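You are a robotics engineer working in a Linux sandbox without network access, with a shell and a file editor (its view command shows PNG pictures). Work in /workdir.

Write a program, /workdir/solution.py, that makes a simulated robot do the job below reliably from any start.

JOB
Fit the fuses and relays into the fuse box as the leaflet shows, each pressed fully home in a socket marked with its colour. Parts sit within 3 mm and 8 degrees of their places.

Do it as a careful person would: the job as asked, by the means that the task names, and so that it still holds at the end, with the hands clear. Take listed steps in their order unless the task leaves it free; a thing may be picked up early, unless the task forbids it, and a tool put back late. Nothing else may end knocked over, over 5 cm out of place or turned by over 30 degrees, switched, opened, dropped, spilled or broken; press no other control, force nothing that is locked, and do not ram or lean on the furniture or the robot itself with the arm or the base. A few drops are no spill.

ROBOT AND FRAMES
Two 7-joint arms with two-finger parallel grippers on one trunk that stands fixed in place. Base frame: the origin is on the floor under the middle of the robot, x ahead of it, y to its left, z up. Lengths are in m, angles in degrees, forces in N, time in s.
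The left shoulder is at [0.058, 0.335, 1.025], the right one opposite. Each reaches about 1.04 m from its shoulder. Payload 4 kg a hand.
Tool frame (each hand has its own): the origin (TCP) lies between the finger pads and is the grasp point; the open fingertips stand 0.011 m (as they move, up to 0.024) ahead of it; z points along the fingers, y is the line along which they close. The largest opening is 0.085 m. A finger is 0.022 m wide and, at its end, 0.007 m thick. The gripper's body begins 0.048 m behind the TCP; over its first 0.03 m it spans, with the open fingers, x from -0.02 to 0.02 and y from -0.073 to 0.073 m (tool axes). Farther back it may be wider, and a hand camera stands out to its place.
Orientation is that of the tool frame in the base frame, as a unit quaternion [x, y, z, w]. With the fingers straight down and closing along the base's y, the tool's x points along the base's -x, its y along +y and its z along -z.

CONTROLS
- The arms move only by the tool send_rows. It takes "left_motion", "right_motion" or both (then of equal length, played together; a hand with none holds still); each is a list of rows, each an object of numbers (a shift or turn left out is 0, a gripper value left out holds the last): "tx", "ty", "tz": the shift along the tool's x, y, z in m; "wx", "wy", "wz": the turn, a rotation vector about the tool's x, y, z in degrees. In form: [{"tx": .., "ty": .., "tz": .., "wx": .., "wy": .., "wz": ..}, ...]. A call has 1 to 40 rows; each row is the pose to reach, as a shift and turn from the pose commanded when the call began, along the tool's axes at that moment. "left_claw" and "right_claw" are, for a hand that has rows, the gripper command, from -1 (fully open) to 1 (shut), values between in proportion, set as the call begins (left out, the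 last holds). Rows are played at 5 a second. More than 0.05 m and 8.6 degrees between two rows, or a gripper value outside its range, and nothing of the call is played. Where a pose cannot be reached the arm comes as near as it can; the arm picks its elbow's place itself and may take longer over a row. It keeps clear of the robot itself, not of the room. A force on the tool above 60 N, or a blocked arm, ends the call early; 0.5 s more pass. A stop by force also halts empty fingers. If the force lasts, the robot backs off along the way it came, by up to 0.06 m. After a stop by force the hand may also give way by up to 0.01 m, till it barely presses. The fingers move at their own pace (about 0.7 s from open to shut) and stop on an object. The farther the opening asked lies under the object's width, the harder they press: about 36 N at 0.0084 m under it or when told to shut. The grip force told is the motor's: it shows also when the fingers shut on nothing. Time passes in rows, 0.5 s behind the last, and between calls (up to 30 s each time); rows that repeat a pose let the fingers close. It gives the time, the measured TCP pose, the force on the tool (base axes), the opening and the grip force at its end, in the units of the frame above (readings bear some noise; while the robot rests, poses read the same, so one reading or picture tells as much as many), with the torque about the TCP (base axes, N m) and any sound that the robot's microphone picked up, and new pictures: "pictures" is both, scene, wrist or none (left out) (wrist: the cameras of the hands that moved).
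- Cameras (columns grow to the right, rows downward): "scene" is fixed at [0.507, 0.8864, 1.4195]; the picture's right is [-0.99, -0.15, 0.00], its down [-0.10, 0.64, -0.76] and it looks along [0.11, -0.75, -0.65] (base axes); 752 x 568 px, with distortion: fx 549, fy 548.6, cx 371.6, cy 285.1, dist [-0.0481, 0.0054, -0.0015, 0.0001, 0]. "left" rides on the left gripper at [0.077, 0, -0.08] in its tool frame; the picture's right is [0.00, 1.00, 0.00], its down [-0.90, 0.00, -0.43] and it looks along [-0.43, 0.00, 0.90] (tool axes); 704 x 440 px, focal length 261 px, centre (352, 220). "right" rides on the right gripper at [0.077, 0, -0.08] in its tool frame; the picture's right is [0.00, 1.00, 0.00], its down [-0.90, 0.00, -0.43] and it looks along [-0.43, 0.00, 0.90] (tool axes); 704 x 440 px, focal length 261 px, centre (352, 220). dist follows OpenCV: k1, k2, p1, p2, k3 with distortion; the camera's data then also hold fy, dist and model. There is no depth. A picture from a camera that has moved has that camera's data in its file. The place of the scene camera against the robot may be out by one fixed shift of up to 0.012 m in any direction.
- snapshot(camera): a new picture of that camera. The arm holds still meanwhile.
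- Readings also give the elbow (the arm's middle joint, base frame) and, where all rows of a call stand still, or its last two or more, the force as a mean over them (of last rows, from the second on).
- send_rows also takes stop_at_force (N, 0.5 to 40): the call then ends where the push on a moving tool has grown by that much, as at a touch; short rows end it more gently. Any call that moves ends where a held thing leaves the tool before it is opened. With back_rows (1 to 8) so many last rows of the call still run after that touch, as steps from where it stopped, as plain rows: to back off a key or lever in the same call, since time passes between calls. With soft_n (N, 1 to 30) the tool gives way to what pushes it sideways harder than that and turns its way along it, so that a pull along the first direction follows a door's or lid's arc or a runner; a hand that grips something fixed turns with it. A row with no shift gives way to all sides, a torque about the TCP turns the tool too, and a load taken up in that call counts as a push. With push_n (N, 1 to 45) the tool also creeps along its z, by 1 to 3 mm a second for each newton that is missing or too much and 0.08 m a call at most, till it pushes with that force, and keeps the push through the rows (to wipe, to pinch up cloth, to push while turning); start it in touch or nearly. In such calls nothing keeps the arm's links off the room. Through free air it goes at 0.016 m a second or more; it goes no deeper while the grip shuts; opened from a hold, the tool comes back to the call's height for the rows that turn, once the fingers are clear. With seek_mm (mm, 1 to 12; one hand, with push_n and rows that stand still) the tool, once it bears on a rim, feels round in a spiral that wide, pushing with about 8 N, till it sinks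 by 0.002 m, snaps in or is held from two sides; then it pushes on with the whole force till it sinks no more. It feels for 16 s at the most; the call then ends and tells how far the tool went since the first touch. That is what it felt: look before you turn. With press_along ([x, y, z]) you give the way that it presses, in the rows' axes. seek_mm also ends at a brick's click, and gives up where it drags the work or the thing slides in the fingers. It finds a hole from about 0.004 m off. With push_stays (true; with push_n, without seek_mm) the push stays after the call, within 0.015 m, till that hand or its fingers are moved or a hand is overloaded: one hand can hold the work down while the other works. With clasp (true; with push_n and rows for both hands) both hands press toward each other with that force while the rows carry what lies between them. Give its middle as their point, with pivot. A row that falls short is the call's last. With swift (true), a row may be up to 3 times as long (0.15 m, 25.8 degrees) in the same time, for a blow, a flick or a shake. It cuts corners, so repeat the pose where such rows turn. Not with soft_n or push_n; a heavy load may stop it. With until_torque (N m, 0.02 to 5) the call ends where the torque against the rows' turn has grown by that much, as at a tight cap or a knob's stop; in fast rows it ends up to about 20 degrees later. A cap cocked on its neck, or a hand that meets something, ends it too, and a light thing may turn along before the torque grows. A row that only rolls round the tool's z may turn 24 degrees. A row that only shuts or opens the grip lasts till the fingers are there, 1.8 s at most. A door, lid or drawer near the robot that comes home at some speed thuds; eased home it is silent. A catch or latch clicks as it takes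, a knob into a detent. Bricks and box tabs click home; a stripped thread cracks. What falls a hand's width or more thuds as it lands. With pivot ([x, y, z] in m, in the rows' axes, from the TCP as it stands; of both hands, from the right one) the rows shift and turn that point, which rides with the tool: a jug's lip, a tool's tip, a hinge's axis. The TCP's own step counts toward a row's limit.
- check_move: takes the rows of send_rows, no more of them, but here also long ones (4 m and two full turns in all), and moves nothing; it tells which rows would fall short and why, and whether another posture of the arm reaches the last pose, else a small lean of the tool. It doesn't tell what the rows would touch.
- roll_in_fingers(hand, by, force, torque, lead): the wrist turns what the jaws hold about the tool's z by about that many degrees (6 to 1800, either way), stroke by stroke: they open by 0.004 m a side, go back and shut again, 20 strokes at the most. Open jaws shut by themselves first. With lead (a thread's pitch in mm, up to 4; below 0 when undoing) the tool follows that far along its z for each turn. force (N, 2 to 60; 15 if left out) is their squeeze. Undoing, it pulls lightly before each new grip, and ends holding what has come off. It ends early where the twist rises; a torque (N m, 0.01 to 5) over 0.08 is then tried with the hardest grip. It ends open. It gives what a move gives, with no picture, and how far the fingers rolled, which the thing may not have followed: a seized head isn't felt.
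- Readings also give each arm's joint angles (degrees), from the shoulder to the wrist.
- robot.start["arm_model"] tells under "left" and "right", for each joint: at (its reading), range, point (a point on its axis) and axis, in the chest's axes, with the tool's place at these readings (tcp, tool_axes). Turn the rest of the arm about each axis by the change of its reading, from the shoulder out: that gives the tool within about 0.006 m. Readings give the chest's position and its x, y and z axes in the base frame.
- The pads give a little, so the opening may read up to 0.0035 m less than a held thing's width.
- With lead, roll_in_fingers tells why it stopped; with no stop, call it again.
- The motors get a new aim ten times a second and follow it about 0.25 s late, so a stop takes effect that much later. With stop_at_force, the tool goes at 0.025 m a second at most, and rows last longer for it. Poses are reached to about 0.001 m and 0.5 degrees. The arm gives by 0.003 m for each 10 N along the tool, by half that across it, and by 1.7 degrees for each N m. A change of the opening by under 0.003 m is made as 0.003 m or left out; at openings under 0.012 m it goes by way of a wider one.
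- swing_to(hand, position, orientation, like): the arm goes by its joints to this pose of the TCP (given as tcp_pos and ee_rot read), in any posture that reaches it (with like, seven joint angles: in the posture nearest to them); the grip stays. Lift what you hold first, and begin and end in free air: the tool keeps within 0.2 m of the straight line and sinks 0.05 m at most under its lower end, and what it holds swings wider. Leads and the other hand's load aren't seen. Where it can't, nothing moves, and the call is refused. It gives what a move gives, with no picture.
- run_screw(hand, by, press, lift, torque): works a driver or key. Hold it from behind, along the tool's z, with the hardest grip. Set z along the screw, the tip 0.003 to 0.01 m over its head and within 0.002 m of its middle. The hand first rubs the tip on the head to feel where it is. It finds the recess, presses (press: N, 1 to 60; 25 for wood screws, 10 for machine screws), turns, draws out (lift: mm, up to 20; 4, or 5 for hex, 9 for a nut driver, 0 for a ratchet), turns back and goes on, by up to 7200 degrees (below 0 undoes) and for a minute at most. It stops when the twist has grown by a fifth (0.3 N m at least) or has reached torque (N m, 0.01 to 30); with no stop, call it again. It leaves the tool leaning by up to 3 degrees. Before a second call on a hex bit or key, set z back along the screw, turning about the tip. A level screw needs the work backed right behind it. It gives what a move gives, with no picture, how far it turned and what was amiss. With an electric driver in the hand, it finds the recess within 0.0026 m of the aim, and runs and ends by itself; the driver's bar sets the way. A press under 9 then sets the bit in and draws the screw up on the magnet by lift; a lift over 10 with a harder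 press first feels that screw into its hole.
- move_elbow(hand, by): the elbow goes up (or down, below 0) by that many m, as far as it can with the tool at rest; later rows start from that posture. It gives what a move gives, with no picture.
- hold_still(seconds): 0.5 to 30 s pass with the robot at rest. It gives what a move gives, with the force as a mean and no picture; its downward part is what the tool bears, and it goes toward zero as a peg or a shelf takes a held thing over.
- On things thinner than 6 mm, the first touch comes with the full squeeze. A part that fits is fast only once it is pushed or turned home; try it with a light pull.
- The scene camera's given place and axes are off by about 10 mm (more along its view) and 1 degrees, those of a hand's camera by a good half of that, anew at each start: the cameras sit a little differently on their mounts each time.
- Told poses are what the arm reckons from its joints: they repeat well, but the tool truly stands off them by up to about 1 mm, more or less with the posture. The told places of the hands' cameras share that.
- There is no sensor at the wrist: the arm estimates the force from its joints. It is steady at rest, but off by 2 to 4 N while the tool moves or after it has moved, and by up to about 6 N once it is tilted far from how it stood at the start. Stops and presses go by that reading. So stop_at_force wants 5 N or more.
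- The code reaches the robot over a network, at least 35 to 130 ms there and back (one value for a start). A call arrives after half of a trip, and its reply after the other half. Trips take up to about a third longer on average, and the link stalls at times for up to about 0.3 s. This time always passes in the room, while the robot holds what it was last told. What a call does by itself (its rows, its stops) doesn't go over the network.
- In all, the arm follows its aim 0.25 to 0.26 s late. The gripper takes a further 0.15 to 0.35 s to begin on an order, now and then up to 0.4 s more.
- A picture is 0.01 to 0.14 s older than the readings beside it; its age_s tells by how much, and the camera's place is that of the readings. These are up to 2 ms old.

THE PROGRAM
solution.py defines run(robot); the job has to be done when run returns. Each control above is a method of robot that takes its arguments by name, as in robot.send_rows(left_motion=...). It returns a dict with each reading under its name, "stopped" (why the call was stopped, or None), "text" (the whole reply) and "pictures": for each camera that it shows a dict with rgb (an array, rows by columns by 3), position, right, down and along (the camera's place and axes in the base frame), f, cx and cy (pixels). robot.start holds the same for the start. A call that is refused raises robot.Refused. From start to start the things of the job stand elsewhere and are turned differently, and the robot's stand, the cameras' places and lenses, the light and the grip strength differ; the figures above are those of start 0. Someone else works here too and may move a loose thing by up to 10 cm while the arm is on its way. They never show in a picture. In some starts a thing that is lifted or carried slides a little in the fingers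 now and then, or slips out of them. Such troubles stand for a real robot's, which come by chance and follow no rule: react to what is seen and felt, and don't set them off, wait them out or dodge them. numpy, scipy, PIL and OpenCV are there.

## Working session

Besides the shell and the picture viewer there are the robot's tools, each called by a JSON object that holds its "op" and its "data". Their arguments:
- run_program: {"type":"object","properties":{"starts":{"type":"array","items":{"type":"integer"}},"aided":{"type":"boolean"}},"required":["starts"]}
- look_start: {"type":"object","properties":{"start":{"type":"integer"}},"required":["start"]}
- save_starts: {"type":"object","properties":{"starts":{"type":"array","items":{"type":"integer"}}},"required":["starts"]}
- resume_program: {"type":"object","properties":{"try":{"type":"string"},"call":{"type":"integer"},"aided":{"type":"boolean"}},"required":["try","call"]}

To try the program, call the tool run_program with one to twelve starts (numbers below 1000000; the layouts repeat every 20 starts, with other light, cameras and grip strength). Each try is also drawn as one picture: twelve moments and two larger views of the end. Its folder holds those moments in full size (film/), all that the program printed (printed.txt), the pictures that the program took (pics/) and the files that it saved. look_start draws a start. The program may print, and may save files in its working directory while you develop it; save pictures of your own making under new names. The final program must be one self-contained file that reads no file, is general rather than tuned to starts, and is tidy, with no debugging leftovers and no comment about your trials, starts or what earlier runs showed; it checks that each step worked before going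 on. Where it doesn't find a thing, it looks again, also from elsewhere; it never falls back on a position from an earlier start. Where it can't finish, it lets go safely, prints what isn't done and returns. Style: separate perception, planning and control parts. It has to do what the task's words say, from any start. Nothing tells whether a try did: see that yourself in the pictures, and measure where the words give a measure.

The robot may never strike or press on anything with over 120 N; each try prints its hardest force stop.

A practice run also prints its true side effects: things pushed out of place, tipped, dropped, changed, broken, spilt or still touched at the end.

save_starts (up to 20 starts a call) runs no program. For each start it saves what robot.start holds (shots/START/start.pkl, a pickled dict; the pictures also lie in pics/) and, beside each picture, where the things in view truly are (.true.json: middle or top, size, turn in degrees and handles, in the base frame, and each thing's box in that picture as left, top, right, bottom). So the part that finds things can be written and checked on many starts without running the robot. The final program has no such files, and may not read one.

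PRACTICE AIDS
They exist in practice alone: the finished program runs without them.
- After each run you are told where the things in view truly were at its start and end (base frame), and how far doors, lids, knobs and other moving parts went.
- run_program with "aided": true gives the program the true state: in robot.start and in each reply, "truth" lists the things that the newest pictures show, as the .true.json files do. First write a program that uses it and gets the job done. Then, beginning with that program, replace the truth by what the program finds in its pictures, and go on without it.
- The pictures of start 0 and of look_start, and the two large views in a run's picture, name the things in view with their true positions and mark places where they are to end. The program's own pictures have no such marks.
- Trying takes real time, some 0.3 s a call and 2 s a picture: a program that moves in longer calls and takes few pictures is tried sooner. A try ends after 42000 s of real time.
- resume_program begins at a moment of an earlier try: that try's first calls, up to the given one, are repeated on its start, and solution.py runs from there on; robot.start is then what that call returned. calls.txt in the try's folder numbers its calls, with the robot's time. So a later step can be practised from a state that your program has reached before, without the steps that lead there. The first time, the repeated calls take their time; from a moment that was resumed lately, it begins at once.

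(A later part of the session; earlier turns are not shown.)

```bash
cd /workdir && cat dev/evs.py dev/debug.py dev/load.py dev/aims.py dev/show.py dev/ed.py dev/build.py
```

```text
import sys,pickle,glob; sys.path.insert(0,'/workdir/dev')
from load import *
def desc(t): return 'h%.0f t%.0f %s'%(np.degrees(np.arctan2(t[1,2],t[0,2])),lean(t),'up' if t[2,0]>0 else 'dn')
def v(x): return '('+' '.join('%.1f'%a for a in x)+')'
def events(name,a=0,b=1e9,tags=None): return lines(pickle.load(open(glob.glob('/workdir/runs/'+name)[0]+'/log.pkl','rb')),a,b,tags)
def lines(L,a=0,b=1e9,tags=None):
    line=''
    for l in L:
        if not a<=l['n']<=b: continue
        t=l.get('tag'); s=None
        if 'call' in l:
            if l['reply'].get('stopped') and 'stop_at_force' not in l['args']: s='STOP@%d'%l['n']
            else: continue
        elif tags and t not in tags: continue
        elif t=='plan': s='\n%d %s %s %s %s[%s>%s]'%(l['n'],l['what'].upper(),l['part'],l['hand'][0],'(%.0f %.0f %.0f)'%tuple(l['pick'][:3,3]*1e3),desc(l['pick']),desc(l['put']))
        elif t=='hover': s='hov%.2f %.1fmm %.0fd'%(l['share'],*l['moved'])
        elif t in('lowered','laid','dragged'): s='%s z%.1f'%(t[:3],l['off'][2]) if t!='dragged' else 'drag'+v(l['off'])
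        elif t=='shut': s='w%.1f/%.1f'%(l['opening']*1e3,l['width']*1e3)
        elif t=='box_view': s='%s%s'%(l['hand'][0],l['edges'])
        elif t=='aim':
            d=inverse(l['guess'])@l['frame']; s='aim@%d %.2f %s%s'%(l['n'],l['share'],v(d[:3,3]*1e3),v(np.degrees(turn_of(d[:3,:3]))))
        elif t=='push': s='%s%.1f:%.0f%s'%('~' if l.get('sway') else '',l['sunk']*1e3,l['force'][2],'*' if l['snapped'] else '')
        elif t=='inserted': s='%s miss%s'%('IN' if l['entered'] else 'BLOCKED',v(l['miss']))
        elif t=='pressed': s='PRESS%s%s'%('*' if l['snapped'] else '',v(l['miss']))
        elif t=='seated': s='seat %.1f %.2f'%(l['result'][0]*1e3,l['result'][1])
        elif t=='hitch': s='HITCH@%d '%l['n']+l['why'][:70]
        elif t=='swing': s='SWING'
        elif t=='parts': s='SURVEY@%d:%d'%(l['n'],len(l['parts']))
        elif t=='note': s=l['text']
        if s: line+=' '+s
    return line
if __name__=='__main__':
    print(events(sys.argv[1],int(sys.argv[2]) if len(sys.argv)>2 else 0,int(sys.argv[3]) if len(sys.argv)>3 else 1e9,sys.argv[4].split(',') if len(sys.argv)>4 else None))


# ---- development wrapper
import pickle as _pk, time as _tm, traceback as _tb
_LOG = []
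_N = [0]
import copy as _cp
_print = print
def print(*a):
    if not str(a[0]).startswith('trying'): _print(*a)
def dbg(tag, **kw):
    _LOG.append(dict(tag=tag, n=_N[0], **_cp.deepcopy(kw)))
    if tag == 'hitch' and sum(l.get('tag') == 'hitch' for l in _LOG) > _MAX: raise SystemExit
_MAX = 14
class _Spy:
    def __init__(s, robot):
        s._r = robot; s.start = robot.start; s.Refused = robot.Refused; s._keep('start', {}, robot.start)
    def _keep(s, name, kw, r):
        c = {k: v for k, v in r.items() if k != 'pictures'}
        c['pictures'] = {k: {a: (b if a != 'rgb' else None) for a, b in p.items()} for k, p in r.get('pictures', {}).items()}
        _LOG.append(dict(call=name, n=_N[0], args=kw, reply=c, cpu=_tm.process_time(), wall=_tm.time()))
    def __getattr__(s, name):
        def f(**kw):
            _N[0] += 1
            r = getattr(s._r, name)(**kw); s._keep(name, kw, r); return r
        return f
_run = run
def run(robot):
    try: _run(_Spy(robot))
    except SystemExit: print('too many hitches')
    except Exception: print(_tb.format_exc()[-900:])
    finally:
        _pk.dump(_LOG, open('log.pkl', 'wb'))
        print('calls', _N[0], 'cpu %.0f' % _tm.process_time(), 'wall %.0f' % (_tm.time() - _LOG[0]['wall']), 'hitches', sum(l.get('tag') == 'hitch' for l in _LOG))
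import sys,pickle,glob,json,time; sys.path.insert(0,'/workdir/dev')
from sol import *
import sol
sol.dbg=lambda *a,**k:None
np.set_printoptions(suppress=True,linewidth=180,precision=1)
def getlog(name):
    d=glob.glob('/workdir/runs/'+name)[0]; L=pickle.load(open(d+'/log.pkl','rb'))
    files=[f for f in sorted(glob.glob(d+'/pics/*.png'),key=lambda f:int(f.split('/')[-1].split('_')[0])) if not f.split('/')[-1].startswith('000')]
    for l,f in zip([l for l in L if l.get('call')=='snapshot'],files): l['file']=f
    return d,L
class Fake:
    def __init__(s,start): s.start=start
    def snapshot(s,camera):
        p=dict(s.l['reply']['pictures'][camera]); p['rgb']=cv2.imread(s.l['file'])[...,::-1].copy(); return {'pictures':{camera:p}}
def load(name,want=None):
    d,L=getlog(name); fake=Fake(L[0]['reply']); job=Job(fake); arms={a.hand:a for a in job.arms}
    def old(a,mount,base):
        a.calibration=Calibration(base); d=inverse(CAMERA_IN_TOOL)@mount; a.calibration.state[:6]=np.r_[d[:3,3],turn_of(d[:3,:3])]; a.chain.base=base; a.mask_margin=3
    def new(l):
        a=arms[l['hand']]; a.calibration.state=l['state']; a.calibration.guessed_base=l['guessed']; a.chain.base=a.calibration.frames()[1]; a.mask_margin=3
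    for l in L:
        if l.get('tag')=='calibrated': old(arms[l['hand']],l['mount'],l['base'])
    seen=set()
    for l in L:
        if l.get('tag')=='learn' and l['state'].any() and l['hand'] not in seen: new(l); seen.add(l['hand'])
    V=[]
    for i,l in enumerate(L):
        if l.get('tag')=='learn' and l['state'].any(): new(l)
        if l.get('call') in('send_rows','swing_to','hold_still'):
            for a in arms.values():
                if a.hand+'_motion' in l['args'] or l['args'].get('hand')==a.hand: a.reading=l['reply']
        if l.get('call')=='snapshot' and 'file' in l and (want is None or l['n'] in want):
            fake.l=l; a=arms[l['args']['camera']]; v=a.look(); v.tag=L[i+1].get('tag') if i+1<len(L) else None; v.hand=a.hand; v.n=l['n']; v.tool=a.pose; v.opening=a.opening; V.append(v)
    return job,V
NAMES={'ten amp fuse':(SMALL,'red'),'fifteen amp fuse':(SMALL,'blue'),'five amp fuse':(SMALL,'tan'),'twenty amp fuse':(SMALL,'yellow'),'thirty amp fuse':(SMALL,'green'),'large forty amp fuse':(LARGE,'orange'),'large sixty amp fuse':(LARGE,'blue'),'large fifty amp fuse':(LARGE,'red'),'horn relay':(RELAY,'grey'),'fan relay':(RELAY,'green'),'fog relay':(RELAY,'yellow'),'pump relay':(RELAY,'purple')}
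def truth(start,base):
    T={}
    for cam in('scene','left','right'):
        for t in json.load(open(f'/workdir/shots/{start%20}/pics/000_{cam}.true.json'))['things']:
            if t['name'] in NAMES: T[(t['name'],tuple(np.round(t['centre'],2)))]=t
    return [dict(kind=NAMES[t['name']][0],colour=NAMES[t['name']][1],c=apply(base,np.array([t['centre']]))[0],yaw=t['yaw'],tilt=t.get('tilt',0)) for t in T.values()]
def crop(v,p,r=0.03,size=200):
    u=v.project(p); d=(p-v.camera[:3,3])@v.camera[:3,2]; k=size/(2*r/d*v.focal)
    M=np.array([[k,0,size/2-k*u[0]],[0,k,size/2-k*u[1]]])
    return cv2.warpAffine(v.rgb,M,(size,size),flags=cv2.INTER_CUBIC),M
def draw(im,M,v,kind,frame,col=(255,0,255)):
    for b in (kind.body,)+kind.blades:
        u=v.project(apply(frame,b.corners))@M[:,:2].T+M[:,2]
        if b is kind.body:
            for i in range(8):
                for k in(1,2,4):
                    if i&k==0: cv2.line(im,tuple(np.int32(u[i]*16)),tuple(np.int32(u[i|k]*16)),col,1,cv2.LINE_AA,4)
        else: cv2.polylines(im,[cv2.convexHull(np.int32(u*16))],True,(0,255,255),1,cv2.LINE_AA,4)
def sheet(ims,cols,out='/tmp/m.png'):
    ims=list(ims)
    while len(ims)%cols: ims.append(np.zeros_like(ims[0]))
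    cv2.imwrite(out,np.vstack([np.hstack(ims[i:i+cols]) for i in range(0,len(ims),cols)])[...,::-1])
def label(im,t): cv2.putText(im,t,(2,12),0,0.42,(0,0,0),3); cv2.putText(im,t,(2,12),0,0.42,(255,255,0),1); return im
import sys; sys.path.insert(0,'/workdir/dev')
from load import *
KN={k.name:k for k in KINDS}
def aims(name,ns=None):
    """yield (aim log, views with fitted cameras, following 'inserted' log)"""
    d,L=getlog(name)
    A=[(i,l) for i,l in enumerate(L) if l.get('tag')=='aim' and (ns is None or l['n'] in ns)]
    job,V=load(name,want={n for _,l in A for n in (l['n']-1,l['n'])}); V={v.n:v for v in V}
    for i,l in A:
        vs=[]
        for b in L[i-4:i]:
            if b.get('tag')=='box_view':
                v=V[b['n']]; v.guess=b['guess']; v.camera=b['camera']; v.edges=b['edges']; vs.append(v)
        nxt=next((x for x in L[i:] if x.get('tag') in('inserted','hitch')),None)
        yield l,vs,nxt
if __name__=='__main__':
    ims=[]
    for l,vs,nxt in aims(sys.argv[1],set(map(int,sys.argv[2:]))):
        k=KN[l['kind']]
        for v in vs:
            im,M=crop(v,l['frame'][:3,3]-[0,0,k.half[0]],k.tip*1.9,300); raw=im.copy(); draw(im,M,v,k,l['frame'])
            g=np.uint8(255*(raw/255.)**0.6)
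            ims+=[label(g,'%d %s'%(l['n'],v.hand)),im]
    sheet(ims,4)
import sys,pickle,numpy as np,glob
np.set_printoptions(suppress=True,linewidth=200,precision=1)
d=glob.glob('/workdir/runs/'+sys.argv[1])[0]
a=int(sys.argv[2]) if len(sys.argv)>2 else 0; b=int(sys.argv[3]) if len(sys.argv)>3 else 1e9
def short(v):
    if isinstance(v,np.ndarray) and v.shape==(4,4): return 'T'+str(v[:3,3]*1e3)
    if isinstance(v,float): return round(v,4)
    return str(v)[:160]
for l in pickle.load(open(d+'/log.pkl','rb')):
    if not a<=l['n']<=b: continue
    if 'call' not in l: print('   #',l['tag'],{k:short(v) for k,v in l.items() if k not in('tag','n')}); continue
    r=l['reply']; A=l['args']; h='left' if 'left_motion' in A or A.get('hand')=='left' else 'right'
    if l['call']=='check_move': print(l['n'],'check',h,len(A[h+'_motion']),r['text'][:200])
    elif l['call']=='snapshot': print(l['n'],'snap',A['camera'])
    else: print(l['n'],l['call'][:5],h[0],len(A.get(h+'_motion',[])),'t',r['clock'],np.array(r[h+'_tcp_pos'])*1e3,'F',np.array(r[h+'_wrist_force']),'w %.1f'%(r[h+'_opening']*1e3),'q',np.round(r[h+'_joint angles']).astype(int),{k:(round(v,2) if isinstance(v,float) else v) for k,v in A.items() if 'motion' not in k},r['stopped'] or '',r.get('heard',''))
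def sub(f,a,b):
    f='/workdir/dev/src/'+f; s=open(f).read(); assert s.count(a)==1,(f,s.count(a),a); open(f,'w').write(s.replace(a,b))
def cut(f,a,b,new):
    """replace from the start of a up to (not including) b; b=None: to the end"""
    f='/workdir/dev/src/'+f; s=open(f).read(); assert s.count(a)==1,(f,s.count(a),a); i=s.index(a); j=len(s) if b is None else s.index(b,i+1)
    open(f,'w').write(s[:i]+new+s[j:])
import sys,glob
files=sorted(glob.glob('/workdir/dev/src/*.py'))
src=''.join(open(f).read() for f in files)
open('/workdir/dev/sol.py','w').write(src)
for extra in sys.argv[1:]: src+=open('/workdir/dev/%s.py'%extra).read()
open('/workdir/solution.py','w').write(src)
print(len(src.splitlines()),'lines')
```

```bash
cd /workdir && export OMP_NUM_THREADS=1 OPENBLAS_NUM_THREADS=1 && python3 dev/evs.py 014_start4 | cut -c1-420; echo ======; python3 dev/evs.py 014_start9 | cut -c1-900
```

```text
 ELBOWl56 ELBOWr59 SURVEY@93:18 
93 MOVE purple relay r (-37 -313 -8)[h136 t24 dn>h30 t24 dn] hov0.64 0.6mm 0d low z0.1 w28.0/27.8 lai z0.2 
109 FIT purple relay r (71 -388 -18)[h30 t60 up>h0 t30 dn] ELBOWr53 hov0.67 0.7mm 0d low z1.2 w28.0/27.8 r85 l62 aim@129 0.72 (-0.5 -0.0 -0.7)(-0.0 -0.1 0.0) 3.9:5 5.5:8 6.5:11 7.2:16 7.7:19 8.4:22 11.9:22* IN miss(0.9 -0.6 1.4) r74 l93 seat 1.2 0.74 
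144 MOVE yellow relay r (42 -233 -13)[h48 t30 dn>h-120 t30 dn] ELBOWr26 SWING hov0.62 0.6mm 1d low z0.6 w28.0/27.8 lai z0.5 
177 FIT yellow relay r (-87 -472 -21)[h60 t54 up>h0 t36 dn] hov0.73 1.6mm 0d low z0.9 w28.0/27.8 r108 l132 aim@194 0.77 (1.6 0.0 -0.4)(0.0 -0.9 -0.0) 2.4:5 ~3.3:6 5.0:8 5.3:12 5.9:15 6.4:19 7.2:21 11.0:22* IN miss(0.9 -0.1 1.4) r143 l139 seat 0.7 0.83 
210 MOVE green relay r (53 -176 -13)[h-17 t12 up>h-0 t12 up] ELBOWr18 SWING hov0.67 1.1mm 1d low z0.2 w28.0/27.8 lai z0.4 
242 FIT green relay r (70 -360 -18)[h0 t60 up>h0 t30 dn] hov0.71 0.7mm 0d low z0.9 w28.0/27.8 r141 l54 aim@260 0.67 (-0.6 -0.0 -0.9)(0.0 -0.2 0.0) 3.1:4 ~4.0:5 5.5:8 5.8:11 6.4:14 6.7:17 7.5:21 8.4:22 11.7:23* IN miss(0.1 -0.2 0.8) r146 l53 seat 0.3 0.69 
277 MOVE grey relay r (107 -295 -13)[h52 t18 dn>h-120 t18 dn] SWING hov0.61 0.6mm 0d low z0.6 w28.0/27.8 ELBOWr10 SWING lai z0.6 
317 FIT grey relay r (-26 -472 -19)[h60 t48 dn>h0 t42 up] hov0.76 1.7mm 2d low z0.1 w28.0/27.8 r51 lNone aim@335 0.67 (1.1 0.3 6.4)(0.0 0.0 -0.0) 0.1:8 ~2.3:3 2.6:7 4.1:12 4.7:15 5.0:19 5.4:22 5.7:26 6.5:30 7.2:32 STOP@349 9.5:2 BLOCKED miss(2.8 0.6 3.6) r54 lNone aim@351 0.78 (2.7 -0.2 3.4)(-0.0 -18.9 0.0) at(6.0 0.2 1.0) STOP@353 0.0:3 ~-0.1:3 BLOCKED miss(-1.8 0.4 1.1) r49 l67 aim@359 0.56 (0.4 -0.0 -2.0)(-0.0 0.3
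833 MOVE red large fuse r (-39 -377 -15)[h165 t6 dn>h60 t6 dn] hov0.75 0.5mm 1d low z0.5 w28.0/28.2 STOP@845 HITCH@845 the right arm did not get where it was sent (stopped in row 14 (right  SURVEY@861:15 
861 FIT red large fuse r (58 -344 -18)[h81 t60 up>h90 t30 dn] ELBOWr76 hov0.71 0.5mm 0d low z0.9 w28.0/28.2 rNone lNone HITCH@881 the box's labels were not seen lai z-0.3 ELBOWl50 ELBOWl51 HITCH@898 the left arm does not reach there HITCH@905 the left arm does not reach there HITCH@912 the left arm does not reach there HITCH@918 the left arm does not reach there HITCH@924 the left arm does not reach there HITCH@930 t
======
 SURVEY@92:18 
92 FIT purple relay l (-142 -376 -16)[h1 t54 up>h0 t36 dn] hov0.73 0.4mm 1d low z0.6 w28.1/27.8 l52 r44 aim@110 0.73 (-0.2 0.0 -0.4)(-0.0 -0.2 0.0) 4.0:5 5.3:8 6.4:10 7.1:15 7.8:17 8.6:19 12.3:21* IN miss(0.5 -0.1 1.0) l57 rNone seat 0.8 0.70 
125 FIT yellow relay r (-56 -214 -1)[h74 t48 up>h0 t42 dn] ELBOWr68 hov0.79 0.4mm 1d low z0.3 w28.1/27.8 r99 l94 aim@145 0.78 (-0.1 0.2 -0.4)(0.0 -0.6 0.0) 4.0:4 5.0:8 6.5:11 7.0:14 7.4:17 8.2:20 8.6:24 10.9:25 12.5:29* IN miss(0.5 -0.4 1.0) r123 l120 seat 1.0 0.80 
162 FIT green relay l (-118 -301 -16)[h-108 t54 up>h0 t36 dn] hov0.75 0.7mm 0d low z0.6 w28.1/27.8 l79 r161 aim@181 0.74 (-0.7 -0.1 -0.9)(0.0 -0.1 0.0) 4.0:3 5.0:8 6.6:10 7.4:15 7.7:18 8.0:22 8.5:25 9.0:26 13.1:29* IN miss(1.0 0.3 0.2) l38 r197 seat 0.6 0.73 
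198 MOVE grey relay r (119 -240 -13)[h-29 t30 up>h90 t30 up] ELBOWr54 ELBOWr52 hov0.02 16.7mm 91d HITCH@206 the grey relay is not where it was seen SURVEY@222:15 HITCH@222 there is no way to take the grey relay HITCH@233 the right arm did not get where it was sent (out of reach) HITCH@234 there is no way to take the grey relay HITCH@240 the right arm did not get where it was sent (out of reach) HITCH@241 there is no way to take the grey relay HITCH@256 the right arm did not get where it was sent (out of reach) HITCH@257 there is no way to take the grey relay HITCH@266 the right arm did not get where it was sent (out of reach) STOP@267 HITCH@267 there is no way to take the grey relay HITCH@270 the right arm did not get where it was sent (out of reach) STOP@271 HITCH@271 there is no way to take the grey relay HITCH@283 the right arm did not get where it was sent (out of reach) STOP@284 HIT
```

```bash
cd /workdir && export OMP_NUM_THREADS=1 OPENBLAS_NUM_THREADS=1 && python3 dev/evs.py 014_start4 317 840 | cut -c1-1500; ls runs/014_start4 runs/014_start4/film; python3 dev/show.py 014_start4 335 362 | cut -c1-260
```

```text
 
317 FIT grey relay r (-26 -472 -19)[h60 t48 dn>h0 t42 up] hov0.76 1.7mm 2d low z0.1 w28.0/27.8 r51 lNone aim@335 0.67 (1.1 0.3 6.4)(0.0 0.0 -0.0) 0.1:8 ~2.3:3 2.6:7 4.1:12 4.7:15 5.0:19 5.4:22 5.7:26 6.5:30 7.2:32 STOP@349 9.5:2 BLOCKED miss(2.8 0.6 3.6) r54 lNone aim@351 0.78 (2.7 -0.2 3.4)(-0.0 -18.9 0.0) at(6.0 0.2 1.0) STOP@353 0.0:3 ~-0.1:3 BLOCKED miss(-1.8 0.4 1.1) r49 l67 aim@359 0.56 (0.4 -0.0 -2.0)(-0.0 0.3 -0.0) at(-1.9 2.3 3.5) STOP@361 -0.0:2 ~-0.0:4 BLOCKED miss(-2.2 3.0 3.7) r45 l68 aim@367 0.61 (-0.1 0.0 0.1)(-0.0 -0.0 -0.0) at(-1.9 2.3 3.9) STOP@369 0.0:4 ~-0.1:5 BLOCKED miss(-2.5 2.3 4.3) r43 l67 aim@375 0.58 (-0.6 -0.0 -0.0)(-0.0 0.3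 -0.0) at(-1.7 2.2 3.7) HITCH@375 the grey relay did not go into its socket STOP@376 STOP@378 HITCH@378 the right arm did not get where it was sent (stopped in row 8 (right h STOP@380 HITCH@380 the right arm did not get where it was sent (stopped in row 4 (right h STOP@382 HITCH@382 the right arm did not get where it was sent (stopped in row 4 (right h STOP@384 HITCH@384 the right arm did not get where it was sent (stopped in row 5 (right h SURVEY@399:14 ELBOWl81 ELBOWl56 SURVEY@449:14 SURVEY@497:14 SURVEY@545:14 SURVEY@593:14 SURVEY@641:14 SURVEY@689:14 SURVEY@737:14 SURVEY@785:14 SURVEY@833:14 
833 MOVE red large fuse r (-39 -377 -15)[h165 t6 dn>h60 t6 dn] hov0.75 0.5mm 1d
runs/014_start4:
calls.txt
film
film.png
log.pkl
pics
printed.txt
solution.py

runs/014_start4/film:
00_0s.png
01_33s.png
02_71s.png
03_136s.png
04_205s.png
05_287s.png
06_360s.png
07_512s.png
08_727s.png
09_921s.png
10_1118s.png
11_1265s.png
335 snap left
   # box_view {'hand': 'left', 'guess': 'T[ 58.2 266.1 186.5]', 'camera': 'T[ 58.2 266.1 186.5]', 'edges': 'None'}
   # held {'scores': '[ 9.2 38.3 40.3 24.4 34.5 31.9  0.9 30.1]', 'shares': '[0.4 0.7 0.7 0.5 0.6 0.6 0.4 0.6]', 'slid': '[0. 0. 0. 0. 0. 0. 0. 0.]', 'swung': '[ 0.   0.  10.1  8.8 19.5 17.1 29.1 26.1]'}
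   # aim {'kind': 'relay', 'guess': 'T[54.9 89.9 45.4]', 'frame': 'T[61.3 90.2 44.4]', 'share': np.float64(0.6723), 'tool': 'T[43.7 89.9 58.5]', 'told': 'T[43.5 89.7 57.9]', 'hand': 'right', 'opening': 0.028}
336 send_ r 1 t 450.9 [732.1  59.9 841.6] F [-0.5 -2.  -0.9] w 28.0 q [ 54  59  30  70   8  23 -52] {}  
337 send_ r 2 t 451.9 [724.5  59.7 835.6] F [ 0.2 -1.7 -1. ] w 28.0 q [ 55  59  30  72   8  21 -52] {}  
338 send_ r 2 t 453.1 [724.2  60.3 835.5] F [ 0.  -2.2 -0.5] w 28.0 q [ 55  59  31  72   8  22 -53] {}  
339 send_ r 4 t 454.4 [724.7  60.2 835.4] F [-2. -4.  7.] w 28.0 q [ 56  59  31  72   8  21 -53] {}  
   # push {'sunk': np.float64(0.0001), 'force': '[-2.  -1.8  7.5]', 'off': '[ 0.5 -0.1 -0.1]', 'turn': np.float64(0.3967), 'snapped': 'False', 'sway': 0.0}
340 send_ r 11 t 457.2 [727.7  60.2 833.2] F [ 6.8 -0.1  3. ] w 28.0 q [ 55  60  31  72   8  20 -53] {}  
   # push {'sunk': np.float64(0.0023), 'force': '[6.8 2.1 3.5]', 'off': '[ 3.5 -0.1 -2.3]', 'turn': np.float64(0.5122), 'snapped': 'False', 'sway': 0.003}
341 send_ r 3 t 458.4 [727.7  60.4 832.9] F [ 5.  -1.4  6.7] w 28.0 q [ 55  60  31  71   8  21 -53] {}  
   # push {'sunk': np.float64(0.0026), 'force': '[5.  0.8 7.2]', 'off': '[ 3.5  0.1 -2.6]', 'turn': np.float64(0.3966), 'snapped': 'False', 'sway': 0.0}
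342 send_ r 3 t 459.6 [728.2  60.4 831.4] F [-1.3 -4.1 11.7] w 28.0 q [ 55  60  30  71   8  22 -52] {}  
   # push {'sunk': np.float64(0.0041), 'force': '[-1.3 -1.9 12.2]', 'off': '[ 4.   0.1 -4.1]', 'turn': np.float64(0.2799), 'snapped': 'False', 'sway': 0.0}
343 send_ r 3 t 460.9 [727.8  60.2 830.8] F [-2.  -3.7 14.6] w 28.0 q [ 55  60  31  71   8  21 -53] {}  
   # push {'sunk': np.float64(0.0047), 'force': '[-2.  -1.5 15.1]', 'off': '[ 3.6 -0.1 -4.7]', 'turn': np.float64(0.362), 'snapped': 'False', 'sway': 0.0}
344 send_ r 3 t 462.1 [727.8  60.  830.5] F [-2.1 -3.6 18.5] w 28.0 q [ 55  60  31  71   7  21 -53] {}  
   # push {'sunk': np.float64(0.005), 'force': '[-2.1 -1.4 19. ]', 'off': '[ 3.6 -0.3 -5. ]', 'turn': np.float64(0.5494), 'snapped': 'False', 'sway': 0.0}
345 send_ r 3 t 463.3 [727.9  60.2 830.1] F [-1.7 -3.7 21.7] w 28.0 q [ 55  60  31  72   8  20 -52] {}  
   # push {'sunk': np.float64(0.0054), 'force': '[-1.7 -1.5 22.2]', 'off': '[ 3.7 -0.1 -5.4]', 'turn': np.float64(0.4856), 'snapped': 'False', 'sway': 0.0}
346 send_ r 3 t 464.5 [727.9  60.2 829.8] F [-1.7 -4.2 25.7] w 28.0 q [ 55  60  31  71   8  21 -53] {}  
   # push {'sunk': np.float64(0.0057), 'force': '[-1.7 -2.  26.2]', 'off': '[ 3.7 -0.1 -5.7]', 'turn': np.float64(0.3022), 'snapped': 'False', 'sway': 0.0}
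347 send_ r 3 t 465.6 [727.6  59.9 829. ] F [-1.5 -3.6 29. ] w 28.0 q [ 55  60  31  72   7  20 -53] {}  
   # push {'sunk': np.float64(0.0065), 'force': '[-1.5 -1.4 29.5]', 'off': '[ 3.4 -0.4 -6.5]', 'turn': np.float64(0.7688), 'snapped': 'False', 'sway': 0.0}
348 send_ r 3 t 466.9 [727.7  60.1 828.3] F [-1.9 -3.  31.5] w 28.0 q [ 55  60  31  71   7  20 -53] {}  
   # push {'sunk': np.float64(0.0072), 'force': '[-1.9 -0.8 32. ]', 'off': '[ 3.5 -0.2 -7.2]', 'turn': np.float64(0.3618), 'snapped': 'False', 'sway': 0.0}
349 send_ r 3 t 468.6 [727.1  60.3 826. ] F [-3.7 -2.9  1.7] w 28.0 q [ 56  61  32  72   7  20 -53] {} stopped in row 3 (right hand): the arm was blocked; the commanded pose is now the measured one 
   # push {'sunk': np.float64(0.0095), 'force': '[-3.7 -0.7  2.2]', 'off': '[ 2.9 -0.  -9.5]', 'turn': np.float64(0.7165), 'snapped': 'False', 'sway': 0.0}
   # inserted {'socket': 'grey relay (step 2)', 'entered': 'False', 'snapped': 'False', 'miss': '[2.8 0.6 3.6]', 'lean': np.float64(42.0769), 'opening': 0.028}
350 snap right
   # box_view {'hand': 'right', 'guess': 'T[ 39.4  90.1 161. ]', 'camera': 'T[ 39.6  89.5 161.4]', 'edges': '54'}
   # learn {'hand': 'right', 'state': '[ 0. -0. -0.  0.  0. -0. -0. -0.  0.  0.  0.  0. -0.  0. -0.  0. -0.  0.  0.]', 'guessed': 'T[-684.1   36.8 -792.5]'}
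351 snap left
   # box_view {'hand': 'left', 'guess': 'T[ 58.2 266.1 186.5]', 'camera': 'T[ 58.2 266.1 186.5]', 'edges': 'None'}
   # held {'scores': '[24.2 36.1 34.9 45.1 59.4 42.8 25.6 33.8]', 'shares': '[0.6 0.7 0.6 0.7 0.8 0.7 0.5 0.6]', 'slid': '[0. 0. 0. 0. 0. 0. 0. 0.]', 'swung': '[ 0.1  0.1 10.9 11.  18.9 15.7 28.4 27.1]'}
   # aim {'kind': 'relay', 'guess': 'T[56.3 90.4 29.2]', 'frame': 'T[59.8 90.2 26.6]', 'share': np.float64(0.7791), 'tool': 'T[38.6 90.1 43.1]', 'told': 'T[38.5 90.2 42.6]', 'hand': 'right', 'opening': 0.028}
   # note {'text': 'at(6.0 0.2 1.0)'}
352 send_ r 3 t 470.1 [726.8  60.6 826.5] F [  4.4   2.9 -16.2] w 28.0 q [ 55  60  31  71   7  21 -52] {}  
353 send_ r 4 t 472.0 [725.4  61.6 832.2] F [-2.7 -2.6 -1.5] w 28.0 q [ 41  63  15  47   1  52 -36] {} stopped in row 4 (right hand): the arm was blocked; the commanded pose is now the measured one 
354 send_ r 2 t 473.0 [725.5  61.7 832.2] F [  1.1   0.9 -12.1] w 28.0 q [ 41  63  15  47   1  53 -36] {}  
355 send_ r 4 t 474.4 [725.5  61.7 832.2] F [-3.8 -0.6 -9.3] w 28.0 q [ 41  63  15  46   1  53 -36] {}  
   # push {'sunk': np.float64(0.0), 'force': '[-4.9 -1.5  2.8]', 'off': '[-0.  0. -0.]', 'turn': np.float64(0.1603), 'snapped': 'False', 'sway': 0.0}
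356 send_ r 11 t 477.2 [725.5  61.7 832.3] F [-4.3 -1.2 -9.4] w 28.0 q [ 41  63  15  46   1  53 -36] {}  
   # push {'sunk': np.float64(-0.0001), 'force': '[-5.4 -2.1  2.7]', 'off': '[-0.   0.   0.1]', 'turn': np.float64(0.1603), 'snapped': 'False', 'sway': 0.003}
357 send_ r 2 t 478.2 [725.6  61.6 832.3] F [ -1.1   1.  -11.2] w 28.0 q [ 40  63  14  46   1  53 -36] {}  
   # inserted {'socket': 'grey relay (step 2)', 'entered': 'False', 'snapped': 'False', 'miss': '[-1.8  0.4  1.1]', 'lean': np.float64(23.1893), 'opening': 0.028}
358 snap right
   # box_view {'hand': 'right', 'guess': 'T[ 78.1  92.1 159.9]', 'camera': 'T[ 77.9  92.3 163.8]', 'edges': '49'}
   # learn {'hand': 'right', 'state': '[ 0. -0. -0.  0.  0. -0. -0. -0.  0.  0.  0.  0. -0.  0. -0.  0. -0.  0.  0.]', 'guessed': 'T[-684.1   36.8 -792.5]'}
359 snap left
   # box_view {'hand': 'left', 'guess': 'T[ 58.2 266.1 186.5]', 'camera': 'T[ 68.1 265.5 186.6]', 'edges': '67'}
   # learn {'hand': 'left', 'state': '[-0. -0.  0.  0. -0. -0. -0. -0.  0.  0.  0.  0. -0. -0. -0. -0.  0. -0.  0.]', 'guessed': 'T[-684.1   36.8 -792.5]'}
   # held {'scores': '[ 7.  21.4  8.2 28.7  6.5 20.2  7.9  8.9]', 'shares': '[0.4 0.6 0.4 0.7 0.4 0.6 0.4 0.5]', 'slid': '[0. 0. 0. 0. 0. 0. 0. 0.]', 'swung': '[ 0.1  0.3  8.   7.2 16.8 15.8 25.5 26.6]'}
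   # aim {'kind': 'relay', 'guess': 'T[53.9 92.3 29.6]', 'frame': 'T[51.9 92.3 29.1]', 'share': np.float64(0.5636), 'tool': 'T[39.1 92.1 52. ]', 'told': 'T[37.1 91.6 48.9]', 'hand': 'right', 'opening': 0.028}
   # note {'text': 'at(-1.9 2.3 3.5)'}
360 send_ r 2 t 479.6 [725.7  61.6 832.4] F [  3.8   3.9 -13.4] w 28.0 q [ 40  63  14  46   1  54 -36] {}  
361 send_ r 2 t 481.1 [725.1  61.3 832.5] F [-4.3 -2.3 -5.7] w 28.0 q [ 40  63  14  45   1  54 -35] {} stopped in row 2 (right hand): the arm was blocked; the commanded pose is now the measured one 
362 send_ r 2 t 482.1 [725.2  61.3 832.6] F [ -1.5   2.9 -10.6] w 28.0 q [ 40  63  14  45   1  54 -35] {}  
```

```bash
cd /workdir && export OMP_NUM_THREADS=1 OPENBLAS_NUM_THREADS=1 && python3 dev/aims.py 014_start4 335 351 359 && cat dev/src/c_parts.py
```

```text
# ======================================================================================
# Perception: the parts
# ======================================================================================

class Shape:
    """The edges of a kind of part, to be matched with pictures in many poses at once.

    Upright blades mirror the dark box and cannot be seen, so they may be left out.
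    """

    def __init__(self, kind, blades):
        self.kind, half, axes, edges = kind, kind.half, np.eye(3), []
        for a, b, c in ((0, 1, 2), (1, 2, 0), (2, 0, 1)):
            for sb, sc in itertools.product((1, -1), repeat=2):
                middle, way = sb * half[b] * axes[b] + sc * half[c] * axes[c], half[a] * axes[a]
                edges.append((middle - way, middle + way, b + 3 * (sb < 0), c + 3 * (sc < 0)))
        for plate in blades + kind.nubs:
            low, high = np.array(plate.low), np.array(plate.high)
            thin = np.argmin(high - low)
            low[thin] = high[thin] = (low[thin] + high[thin]) / 2
            root_a, tip_a, tip_b, root_b = low, [high[0], *low[1:]], high, [low[0], *high[1:]]
            sides = [(root_a, tip_a), (root_b, tip_b)] if plate in blades else []
            edges += [(np.array(start), np.array(end), 6, 7) for start, end in [(tip_a, tip_b), *sides]]
        rows, spacing = [], np.linalg.norm(half) / 3.6
        for start, end, *faces in edges:
            length = np.linalg.norm(end - start)
            count = max(2, round(length / spacing))
            rows += [(start + share * (end - start), (end - start) / length, faces, length / count / MM)
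                     for share in np.linspace(0.5, count - 0.5, count) / count * 0.9 + 0.05]
        self.points, self.ways, self.faces, self.lengths = (np.array(column) for column in zip(*rows))
        self.on_blades = self.faces[:, 0] == 6
        self.normals = np.vstack([axes, -axes])
        self.narrow = np.tile([2 * np.delete(half, a).min() for a in range(3)], 2)

    def facing(self, eyes):
        """For eyes in the part's frame: the narrow side of each face as an angle, below zero for back faces."""
        sights = eyes[:, None] - self.normals * self.kind.half
        return (sights * self.normals).sum(-1) / (sights ** 2).sum(-1) * self.narrow

    def project(self, frames, view):
        """Points (box frame), pixels, directions across the edges, and the edge length that each point shows."""
        eyes = apply(inverse(frames), view.camera[None, :3, 3])[:, 0]
        shown = np.hstack([self.facing(eyes) * view.focal > 2, np.tile([True, False], (len(frames), 1))])
        weight = np.array([0.0, 1.0, 0.5])[shown[:, self.faces].sum(-1)] * self.lengths
        ray = self.points[self.on_blades] - eyes[:, None]
        ends = (np.array([-1, 1])[:, None, None, None] * self.kind.half - eyes[:, None]) / (ray + 1e-12)
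        weight[:, self.on_blades] *= ends.min(0).max(-1) > np.minimum(ends.max(0).min(-1), 1)
        points = apply(frames, self.points)
        pixels = view.project(points)
        along = view.project(apply(frames, self.points + MM * self.ways)) - pixels
        depth = np.maximum((points - view.camera[:3, 3]) @ view.camera[:3, 2], MM)
        weight *= np.minimum(np.linalg.norm(along, axis=-1) * depth / view.focal / MM, 1)
        weight *= sample(view.free, pixels) > 0.99
        return points, pixels, unit(along)[..., ::-1] * [-1, 1], weight

    def rough_scores(self, frames, shifts, views):
        """A score with a wide basin for each pose and shift: how well the pictures' edges line up with the model's."""
        total = np.zeros((len(frames), len(shifts)))
        for view in views:
            _, pixels, across, weight = self.project(frames, view)
            moves = np.float32(view.project(frames[0, :3, 3] + shifts) - view.project(frames[0, :3, 3]))
            which, point = np.nonzero(weight > 0)
            u, v = across[which, point].T
            grain = sample(view.grain, np.float32(pixels[which, point])[:, None] + moves)
            doubled = np.float32(np.stack([u * u - v * v, 2 * u * v], 1) * weight[which, point, None])
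            np.add.at(total, which, (grain @ doubled[..., None])[..., 0])
        return total

    def match(self, frames, view, reach):
        """For each edge point: how far the nearest colour edge lies across it, and how clear that edge is."""
        points, pixels, across, weight = self.project(frames, view)
        used = weight > 0
        steps = np.arange(-reach - 1.25, reach + 1.3, 0.5)
        lines, along = pixels[used][:, None] + steps[:, None] * across[used][:, None], across[used][:, ::-1] * [-1, 1]
        profile = sample(view.colour, lines + 0.8 * along[:, None]) + sample(view.colour, lines - 0.8 * along[:, None])
        rise, steps = np.linalg.norm(profile[:, 3:] - profile[:, :-3], axis=-1) / 2, steps[1:-2] + 0.25
        tops = np.pad((rise[:, 1:-1] >= rise[:, :-2]) & (rise[:, 1:-1] >= rise[:, 2:]), ((0, 0), (1, 1)))
        clear = tops * rise ** 2 / (rise ** 2 + 14 ** 2)
        ranking = clear * rise ** 0.25 * np.exp(-0.5 * (steps / reach) ** 2)
        offsets, clarity = np.zeros((2,) + weight.shape)
        offsets[used] = peak(ranking, rise, steps)[0]
        clarity[used] = np.take_along_axis(clear, ranking.argmax(1)[:, None], 1)[:, 0]
        return points, across, weight, offsets, clarity

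    def refine(self, frames, views, doubt, reaches=(4, 3, 2, 1.5), axes=np.eye(3)):
        """Poses moved onto the edges. doubt: how far each may be off, as shifts and turns along the axes."""
        guess, frames = frames, frames.copy()
        spread = np.kron(np.eye(2), axes) / np.asarray(doubt)[..., None, :]
        prior = spread @ np.swapaxes(spread, -1, -2)
        for reach in reaches:
            slopes, wanted, trust = [], [], []
            for view in views:
                points, across, weight, offsets, clarity = self.match(frames, view, reach)
                local = (points - view.camera[:3, 3]) @ view.camera[:3, :3]
                depth = np.maximum(local[..., 2:], MM)
                slope = np.concatenate([across, -(across * local[..., :2]).sum(-1, keepdims=True) / depth], -1)
                slope = (slope * view.focal / depth) @ view.camera[:3, :3].T
                slopes.append(np.concatenate([slope, np.cross(points - frames[:, None, :3, 3], slope)], -1))
                wanted.append(offsets)
                trust.append(weight / self.lengths.max() * clarity)
            slopes, wanted, trust = (np.concatenate(each, 1) for each in (slopes, wanted, trust))
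            drift = np.hstack([frames[:, :3, 3] - guess[:, :3, 3],
                               turn_of(frames[:, :3, :3] @ guess[:, :3, :3].transpose(0, 2, 1))])[..., None]
            move = np.zeros((len(frames), 6, 1))
            for _ in range(4):
                left = wanted - (slopes @ move)[..., 0]
                weighed = slopes.transpose(0, 2, 1) * (trust / (1 + (3 * left / reach) ** 2))[:, None]
                move = np.linalg.solve(weighed @ slopes + prior, weighed @ wanted[..., None] - prior @ drift)
            frames = pose(turn(move[:, 3:, 0]) @ frames[:, :3, :3], frames[:, :3, 3] + move[:, :3, 0])
        return frames

    def scores(self, frames, views):
        """Edge length (mm, per view) that the pictures confirm, less what they deny; and the share confirmed."""
        confirmed, shown = np.zeros((2, len(frames)))
        for view in views:
            _, _, weight, offsets, clarity = self.match(frames, view, 2)
            confirmed += (weight * clarity * np.exp(-0.5 * (offsets / 0.9) ** 2)).sum(1)
            shown += weight.sum(1)
        return (confirmed - 0.4 * shown) / len(views), confirmed / (shown + 12)

    def face_pixels(self, frame, view):
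        """Pixels spread over each face of the body that the view shows well."""
        shown = self.facing(apply(inverse(frame), view.camera[None, :3, 3]))[0] * view.focal > 4
        grid = np.array(list(itertools.product(np.linspace(-0.65, 0.65, 4), repeat=2)))
        faces = [np.insert(grid, i % 3, 1 - 2 * (i // 3), axis=1) * self.kind.half for i in np.flatnonzero(shown)]
        faces = [view.project(apply(frame, face)) for face in faces]
        return [pixels[sample(view.free, pixels) > 0.99] for pixels in faces]


SHAPES = {kind: Shape(kind, kind.blades) for kind in KINDS}
BODIES = {kind: Shape(kind, ()) for kind in KINDS}
LOOSE = np.array([6 * MM] * 3 + [0.3] * 3)
LEVEL = np.array([6 * MM, 6 * MM, 0.15 * MM, 0.005, 0.005, 0.3])
HELD = np.array([2 * MM, 0.5 * MM, 2 * MM, 0.005, 0.02, 0.005])
SWUNG = np.array([2 * MM, 0.5 * MM, 2 * MM, 0.005, 0.08, 0.005])
SEATED = np.array([0.2 * MM, 0.2 * MM, 2 * MM, 0.01, 0.01, 0.01])


def tones(rgb):
    """Lightness and two colour differences, all little changed by shade."""
    r, g, b = np.moveaxis(rgb, -1, 0)
    total = r + g + b + 90
    return np.stack([0.4 * np.log(total), 2.4 * (r - g) / total, 2.4 * ((r + g) / 2 - b) / total], -1)


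def oddity(view, sockets):
    """How much each pixel of a view from above differs from both its row and its column, from 0 to 1.

    Rails, rims, grain and table edges all run along one of the two, so little but the parts is left.
    On the black box, whatever is bright and not a label, a contact or a fitted part is odd.
    """
    image, free = tones(cv2.GaussianBlur(view.colour, (0, 0), 1.0))[::2, ::2], view.free[::2, ::2]
    step, taps = round(0.95 / (view.camera[2, 3] - FLOOR_Z)), 8
    (height, width), pad = free.shape, step * taps
    wide = np.pad(np.where(free[..., None] > 0, image, np.nan), ((pad, pad), (pad, pad), (0, 0)), constant_values=np.nan)
    differences = []
    for down, right in ((0, step), (step, 0)):
        line = np.sort(np.stack([wide[pad + k * down:][:height, pad + k * right:][:, :width]
                                 for k in range(-taps, taps + 1)], -1), -1)
        median = np.take_along_axis(line, np.isfinite(line).sum(-1, keepdims=True) // 2, -1)[..., 0]
        differences.append(np.linalg.norm(image - median, axis=-1))
    odd = cv2.resize(np.float32(np.nan_to_num(np.minimum(*differences))), view.free.shape[::-1])
    odd = odd / (odd + 0.07)
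    box = view.silhouette([HOUSING, *FITTINGS, *box_blocks(sockets)], margin=2)
    if (box * view.free).any():
        black = np.median(view.light[box * view.free > 0])
        odd[box] = np.clip((view.light[box] - 1.4 * black - 35) / 50, 0, 0.9)
        odd[view.silhouette(FITTINGS + [block for socket in sockets for block in socket.bright_blocks], margin=2)] = 0
    return odd * view.free


def ground_z(points):
    on_tray = ((points[..., :2] > TRAY.low[:2]) & (points[..., :2] < TRAY.high[:2])).all(-1)
    on_box = ((points[..., :2] > HOUSING.low[:2]) & (points[..., :2] < HOUSING.high[:2])).all(-1)
    return np.where(on_box, 0.0, np.where(on_tray, FLOOR_Z, TABLE_Z))


def rest_height(kind, rot):
    """How high the middle of a part so turned lies over its lowest point."""
    return -(rot[..., 2, :] @ np.vstack([kind.body.corners, kind.plug.corners]).T).min(-1)


def attitudes(kind):
    """How a part may lie: flat, on its blades, on its head, leaning, on its side."""
    pitches = (0, 90, -90) if kind is RELAY else (0, 90, -90, -45)
    return [about([0, 1, 0], pitch) for pitch in pitches] + ([] if kind is RELAY else [about([1, 0, 0], 90)])


def levelled(kind, frames):
    """The nearest poses that rest squarely on the ground."""
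    tops = np.argmax(np.abs(frames[:, 2, :3]), 1)
    ups = frames[np.arange(len(frames)), :3, tops]
    ups = ups * np.sign(ups[:, 2:])
    rot = turn(unit(np.cross(ups, UP)) * np.arccos(np.clip(ups[:, 2:], -1, 1))) @ frames[:, :3, :3]
    return pose(rot, np.column_stack([frames[:, :2, 3], ground_z(frames[:, :3, 3]) + rest_height(kind, rot)]))


def settle(kind, frames, views, reaches=(3, 2, 1.5)):
    """The best of the poses after fitting, with its scores; one that rests squarely is preferred."""
    shape = SHAPES[kind]
    loose = shape.refine(frames, views, LOOSE, reaches)
    frames = np.concatenate([shape.refine(levelled(kind, np.concatenate([frames, loose])), views, LEVEL, reaches), loose])
    scores, shares = shape.scores(frames, views)
    lowest = frames[:, 2, 3] - rest_height(kind, frames[:, :3, :3]) - TABLE_Z
    scores[-len(loose):] -= 0.12 * np.abs(scores[-len(loose):]) + 2 + np.maximum(-lowest[-len(loose):] / MM - 2, 0) * 5
    scores -= 14 * np.maximum(frames[:, 2, 0], 0)
    best = scores.argmax()
    square = levelled(kind, frames[best, None])[0]
    distance, angle = gap_between(frames[best], square)
    return square if distance < 2.5 * MM and angle < 6 else frames[best], scores[best], shares[best]


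def fit_part(kind, spot, views, guess=None):
    """The pose in which a part of this kind near the spot best explains the views, with its scores."""
    step = min(3 * np.mean([np.linalg.norm(view.camera[:3, 3] - spot) / view.focal for view in views]), 2.8 * MM)
    shape, steps = SHAPES[kind], round(0.78 * (kind.tip if guess is None else SMALL.tip) / step)
    shifts = np.array(list(itertools.product(range(-steps, steps + 1), range(-steps, steps + 1), [0]))) * step
    lyings = [pose(rot, [*spot[:2], ground_z(spot) + rest_height(kind, rot)]) for rot in attitudes(kind)]
    chosen = [] if guess is None else [guess[None]]
    for lying in lyings + ([] if guess is None else [guess]):
        span = 360 if abs(lying[2, 0]) < 0.9 else 360 / kind.turns
        frames = pose(about(UP, np.arange(0, span, 15.0)) @ lying[:3, :3], lying[:3, 3])
        rough = shape.rough_scores(frames, shifts, views)
        turns = np.argsort(-rough.max(1))[:5 if lying is lyings[0] else 2]
        chosen.append(shifted(frames[turns], shifts[rough[turns].argmax(1)]))
    frames = shape.refine(np.concatenate(chosen), views, LOOSE * [1, 1, 0.3, 0.3, 0.3, 1], (4, 3, 2))
    best = frames[np.argsort(-shape.scores(frames, views)[0])[:2]]
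    flips = [np.eye(3), about(UP, 180)] + ([about(axis, s) for axis in (UP, [0, 1, 0]) for s in (90, -90)]
                                           if kind is RELAY else [])
    frames = (best[:, None] @ pose(np.array(flips))).reshape(-1, 4, 4)
    return settle(kind, frames if guess is None else np.concatenate([frames, guess[None]]), views)


def paint(kind, frame, views):
    """The body's colour as a complex number: hue as its angle, saturation as its size.

    Glare and overexposure only ever bleach, so the most saturated pixels tell the most.
    """
    found = []
    for view in views:
        inside = cv2.erode(np.uint8(view.silhouette([kind.body], frame)), np.ones((3, 3), np.uint8)) * view.free > 0
        values = view.colour[inside]
        values = values[(values.max(1) < 243) & (values.max(1) > 30)] / view.white
        if len(values) > 12:
            r, g, b = values.T
            chroma = (r - (g + b) / 2 + 0.866j * (g - b)) / (values.max(1) + 12)
            found.append(chroma[np.abs(chroma) >= np.percentile(np.abs(chroma), 50)])
    means = sorted((np.median(some.real) + 1j * np.median(some.imag) for some in found), key=abs)
    return np.mean(means[-2:]) if means else 0j


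PAINTS = {SMALL: {"red": (2, 0.7), "tan": (35, 0.41), "yellow": (50, 0.59), "green": (132, 0.53), "blue": (-147, 0.6)},
          LARGE: {"red": (2, 0.76), "orange": (24, 0.72), "blue": (-142, 0.65)},
          RELAY: {"purple": (-101, 0.51), "yellow": (44, 0.74), "green": (133, 0.53), "grey": (0, 0.0)}}


def colour_cost(kind, colour, seen):
    """How unlike the named colour the seen paint is; about 1 is ordinary."""
    hue, saturation = PAINTS[kind][colour]
    if not saturation:
        return (abs(seen) / 0.15) ** 2
    return (np.degrees(np.angle(seen * np.exp(-1j * np.radians(hue)))) / 12) ** 2 + ((abs(seen) - saturation) / 0.17) ** 2


def likeness(kind, frame, views, odd):
    """How much the faces look like those of a part: evenly coloured and unlike the ground."""
    faces = [(view, pixels) for view in views for pixels in SHAPES[kind].face_pixels(frame, view) if len(pixels) > 7]
    if not faces:
        return 0.0
    colours = [sample(view.colour, pixels) for view, pixels in faces]
    even = np.mean([np.mean(np.linalg.norm(each - np.median(each, 0), axis=1) < 25) for each in colours])
    return min(even / 0.7, 1) * min(np.mean([sample(odd[view], pixels).mean() for view, pixels in faces]) / 0.5, 1)


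def nearest_views(spot, views, blocks, count=4):
    around = spot + 0.008 * np.array([[1, 1, 0], [1, -1, 0], [-1, 1, 0], [-1, -1, 0]])
    showing = [view for view in views
               if (view.sees(around) & in_line_of_sight(view.camera[:3, 3], around, blocks)).sum() >= 3]
    return sorted(showing, key=lambda view: np.linalg.norm(view.camera[:3, 3] - spot))[:count]


def find_parts(views, sockets, area, tries):
    """Fits a part at each spot of the area that stands out in the views from above, the most striking first."""
    xs, ys = (np.arange(low, high, 2 * MM) for low, high in zip(area.low[:2], area.high[:2]))
    grid = np.stack(np.meshgrid(xs, ys, [0.0], indexing="ij"), -1)[:, :, 0]
    grid[..., 2] = ground_z(grid)
    layers = [(grid + 0.005 * UP, 2.2), (grid + 0.018 * UP, 4.5)]
    odd = {view: oddity(view, sockets) for view in views}
    left = {view: image.copy() for view, image in odd.items()}
    pixels = [{view: np.float32(view.project(points)) for view in views} for points, _ in layers]
    counts = [sum(sample(view.free, layer[view]) for view in views) for layer in pixels]
    spent, parts, stale = np.zeros(grid.shape[:2], bool), [], True
    for _ in range(tries):
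        if stale:
            maps = np.array([cv2.GaussianBlur(sum(sample(left[view], layer[view]) for view in views) / (count + 0.3),
                                              (0, 0), size) * (1 + size / 10)
                             for layer, count, (_, size) in zip(pixels, counts, layers)])
        level, i, j = np.unravel_index(np.argmax(maps * ~spent), maps.shape)
        spot, stale = layers[level][0][i, j], False
        if maps[level, i, j] < 0.3:
            break
        spent |= np.linalg.norm(grid[..., :2] - spot[:2], axis=-1) < 0.011
        some = nearest_views(spot, views, [HOUSING])
        if len(some) < 2:
            continue
        fits = [(kind, *fit_part(kind, spot, some)) for kind in KINDS]
        dbg("seed", spot=spot, strength=maps[level, i, j], fits=[(f[2], f[3]) for f in fits], views=len(some))
        for kind, frame, score, share in fits:
            quality = share * (0.6 + 0.4 * likeness(kind, frame, some, odd))
            if quality > 0.45:
                parts.append((score * quality, Part(kind, frame, quality, paint(kind, frame, some))))
            if quality > 0.58 and score == max(fit[2] for fit in fits):
                stale = True
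                for view in views:
                    left[view][view.silhouette([kind.body, kind.plug], frame, 3)] = 0
    kept = []
    for _, part in sorted(parts, key=lambda entry: -entry[0]):
        if not any(part.overlaps(other) for other in kept):
            kept.append(part)
    return kept


def name_parts(finds, sockets):
    """The finds that best make up the parts for the open sockets, each given its colour."""
    wanted = [socket for socket in sockets if not socket.filled]
    costs = np.full((len(wanted), len(finds) + len(wanted)), 30.0)
    for (i, socket), (j, find) in itertools.product(enumerate(wanted), enumerate(finds)):
        fits = find.kind is socket.kind
        costs[i, j] = colour_cost(find.kind, socket.colour, find.paint) + 50 * (0.8 - find.quality) if fits else 99
    parts = []
    for i, j in zip(*linear_sum_assignment(costs)):
        if j < len(finds):
            finds[j].colour = wanted[i].colour
            parts.append(finds[j])
    return parts


def relocate(part, views):
    """Where close views show the part lying near its last place, and the share of its edges that confirm it."""
    frame, _, share = fit_part(part.kind, part.place, views, part.frame)
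    return min(frame @ part.kind.symmetries, key=lambda twin: gap_between(twin, part.frame)[1]), share


def locate_held(kind, guess, tool, opening, views):
    """The pose of a part between the pads and the share of its edges that confirm it.

    The pads fix its sides, but it may have slid or swung between them.
    """
    pads, links = finger_solids(opening)
    for view in views:
        view.unhide()
        side = apply(inverse(tool), view.camera[None, :3, 3])[0, 1]
        if abs(side) > opening / 2:
            view.hide([solid for solid in pads + links if solid.corners[:, 1].mean() * side > 0], tool, 2)
    shape, axes, steps = BODIES[kind], tool[:3, :3], np.linspace(-6 * MM, 6 * MM, 9)
    shifts = np.array(list(itertools.product(steps, [0.0], steps))) @ axes.T
    swings = np.array([0, 0, 10, -10, 17, -17, 25, -25])
    frames = pose(about(axes[:, 1], swings) @ guess[:3, :3], guess[:3, 3])
    frames[1:] = shifted(frames[1:], shifts[shape.rough_scores(frames[1:], shifts, views).argmax(1)])
    frames = shape.refine(frames, views, np.where(swings[:, None] == 0, HELD, SWUNG), (3, 2, 1.5, 1.5), axes)
    scores, shares = shape.scores(frames, views)
    slid, swung = np.array([gap_between(guess, frame) for frame in frames]).T
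    dbg("held", scores=scores, shares=shares, slid=slid, swung=swung)
    best = np.argmax(np.where((swings == 0) | (swung > 11), scores / kind.half[1] * MM - 0.3 * (swings != 0) - 30 * slid, -9))
    return frames[best], shares[best]


def locate_seated(socket, views):
    """How high over its seat the views show a part standing in the socket, and the share of its edges that confirm it."""
    shape = BODIES[socket.kind]
    frames = shifted(socket.seat, np.arange(0, socket.kind.blade_length, 1.5 * MM)[:, None] * UP)
    frames = shape.refine(frames, views, SEATED, (2, 1.5))
    scores, shares = shape.scores(frames, views)
    return frames[scores.argmax(), 2, 3] - socket.seat[2, 3], shares[scores.argmax()]
```

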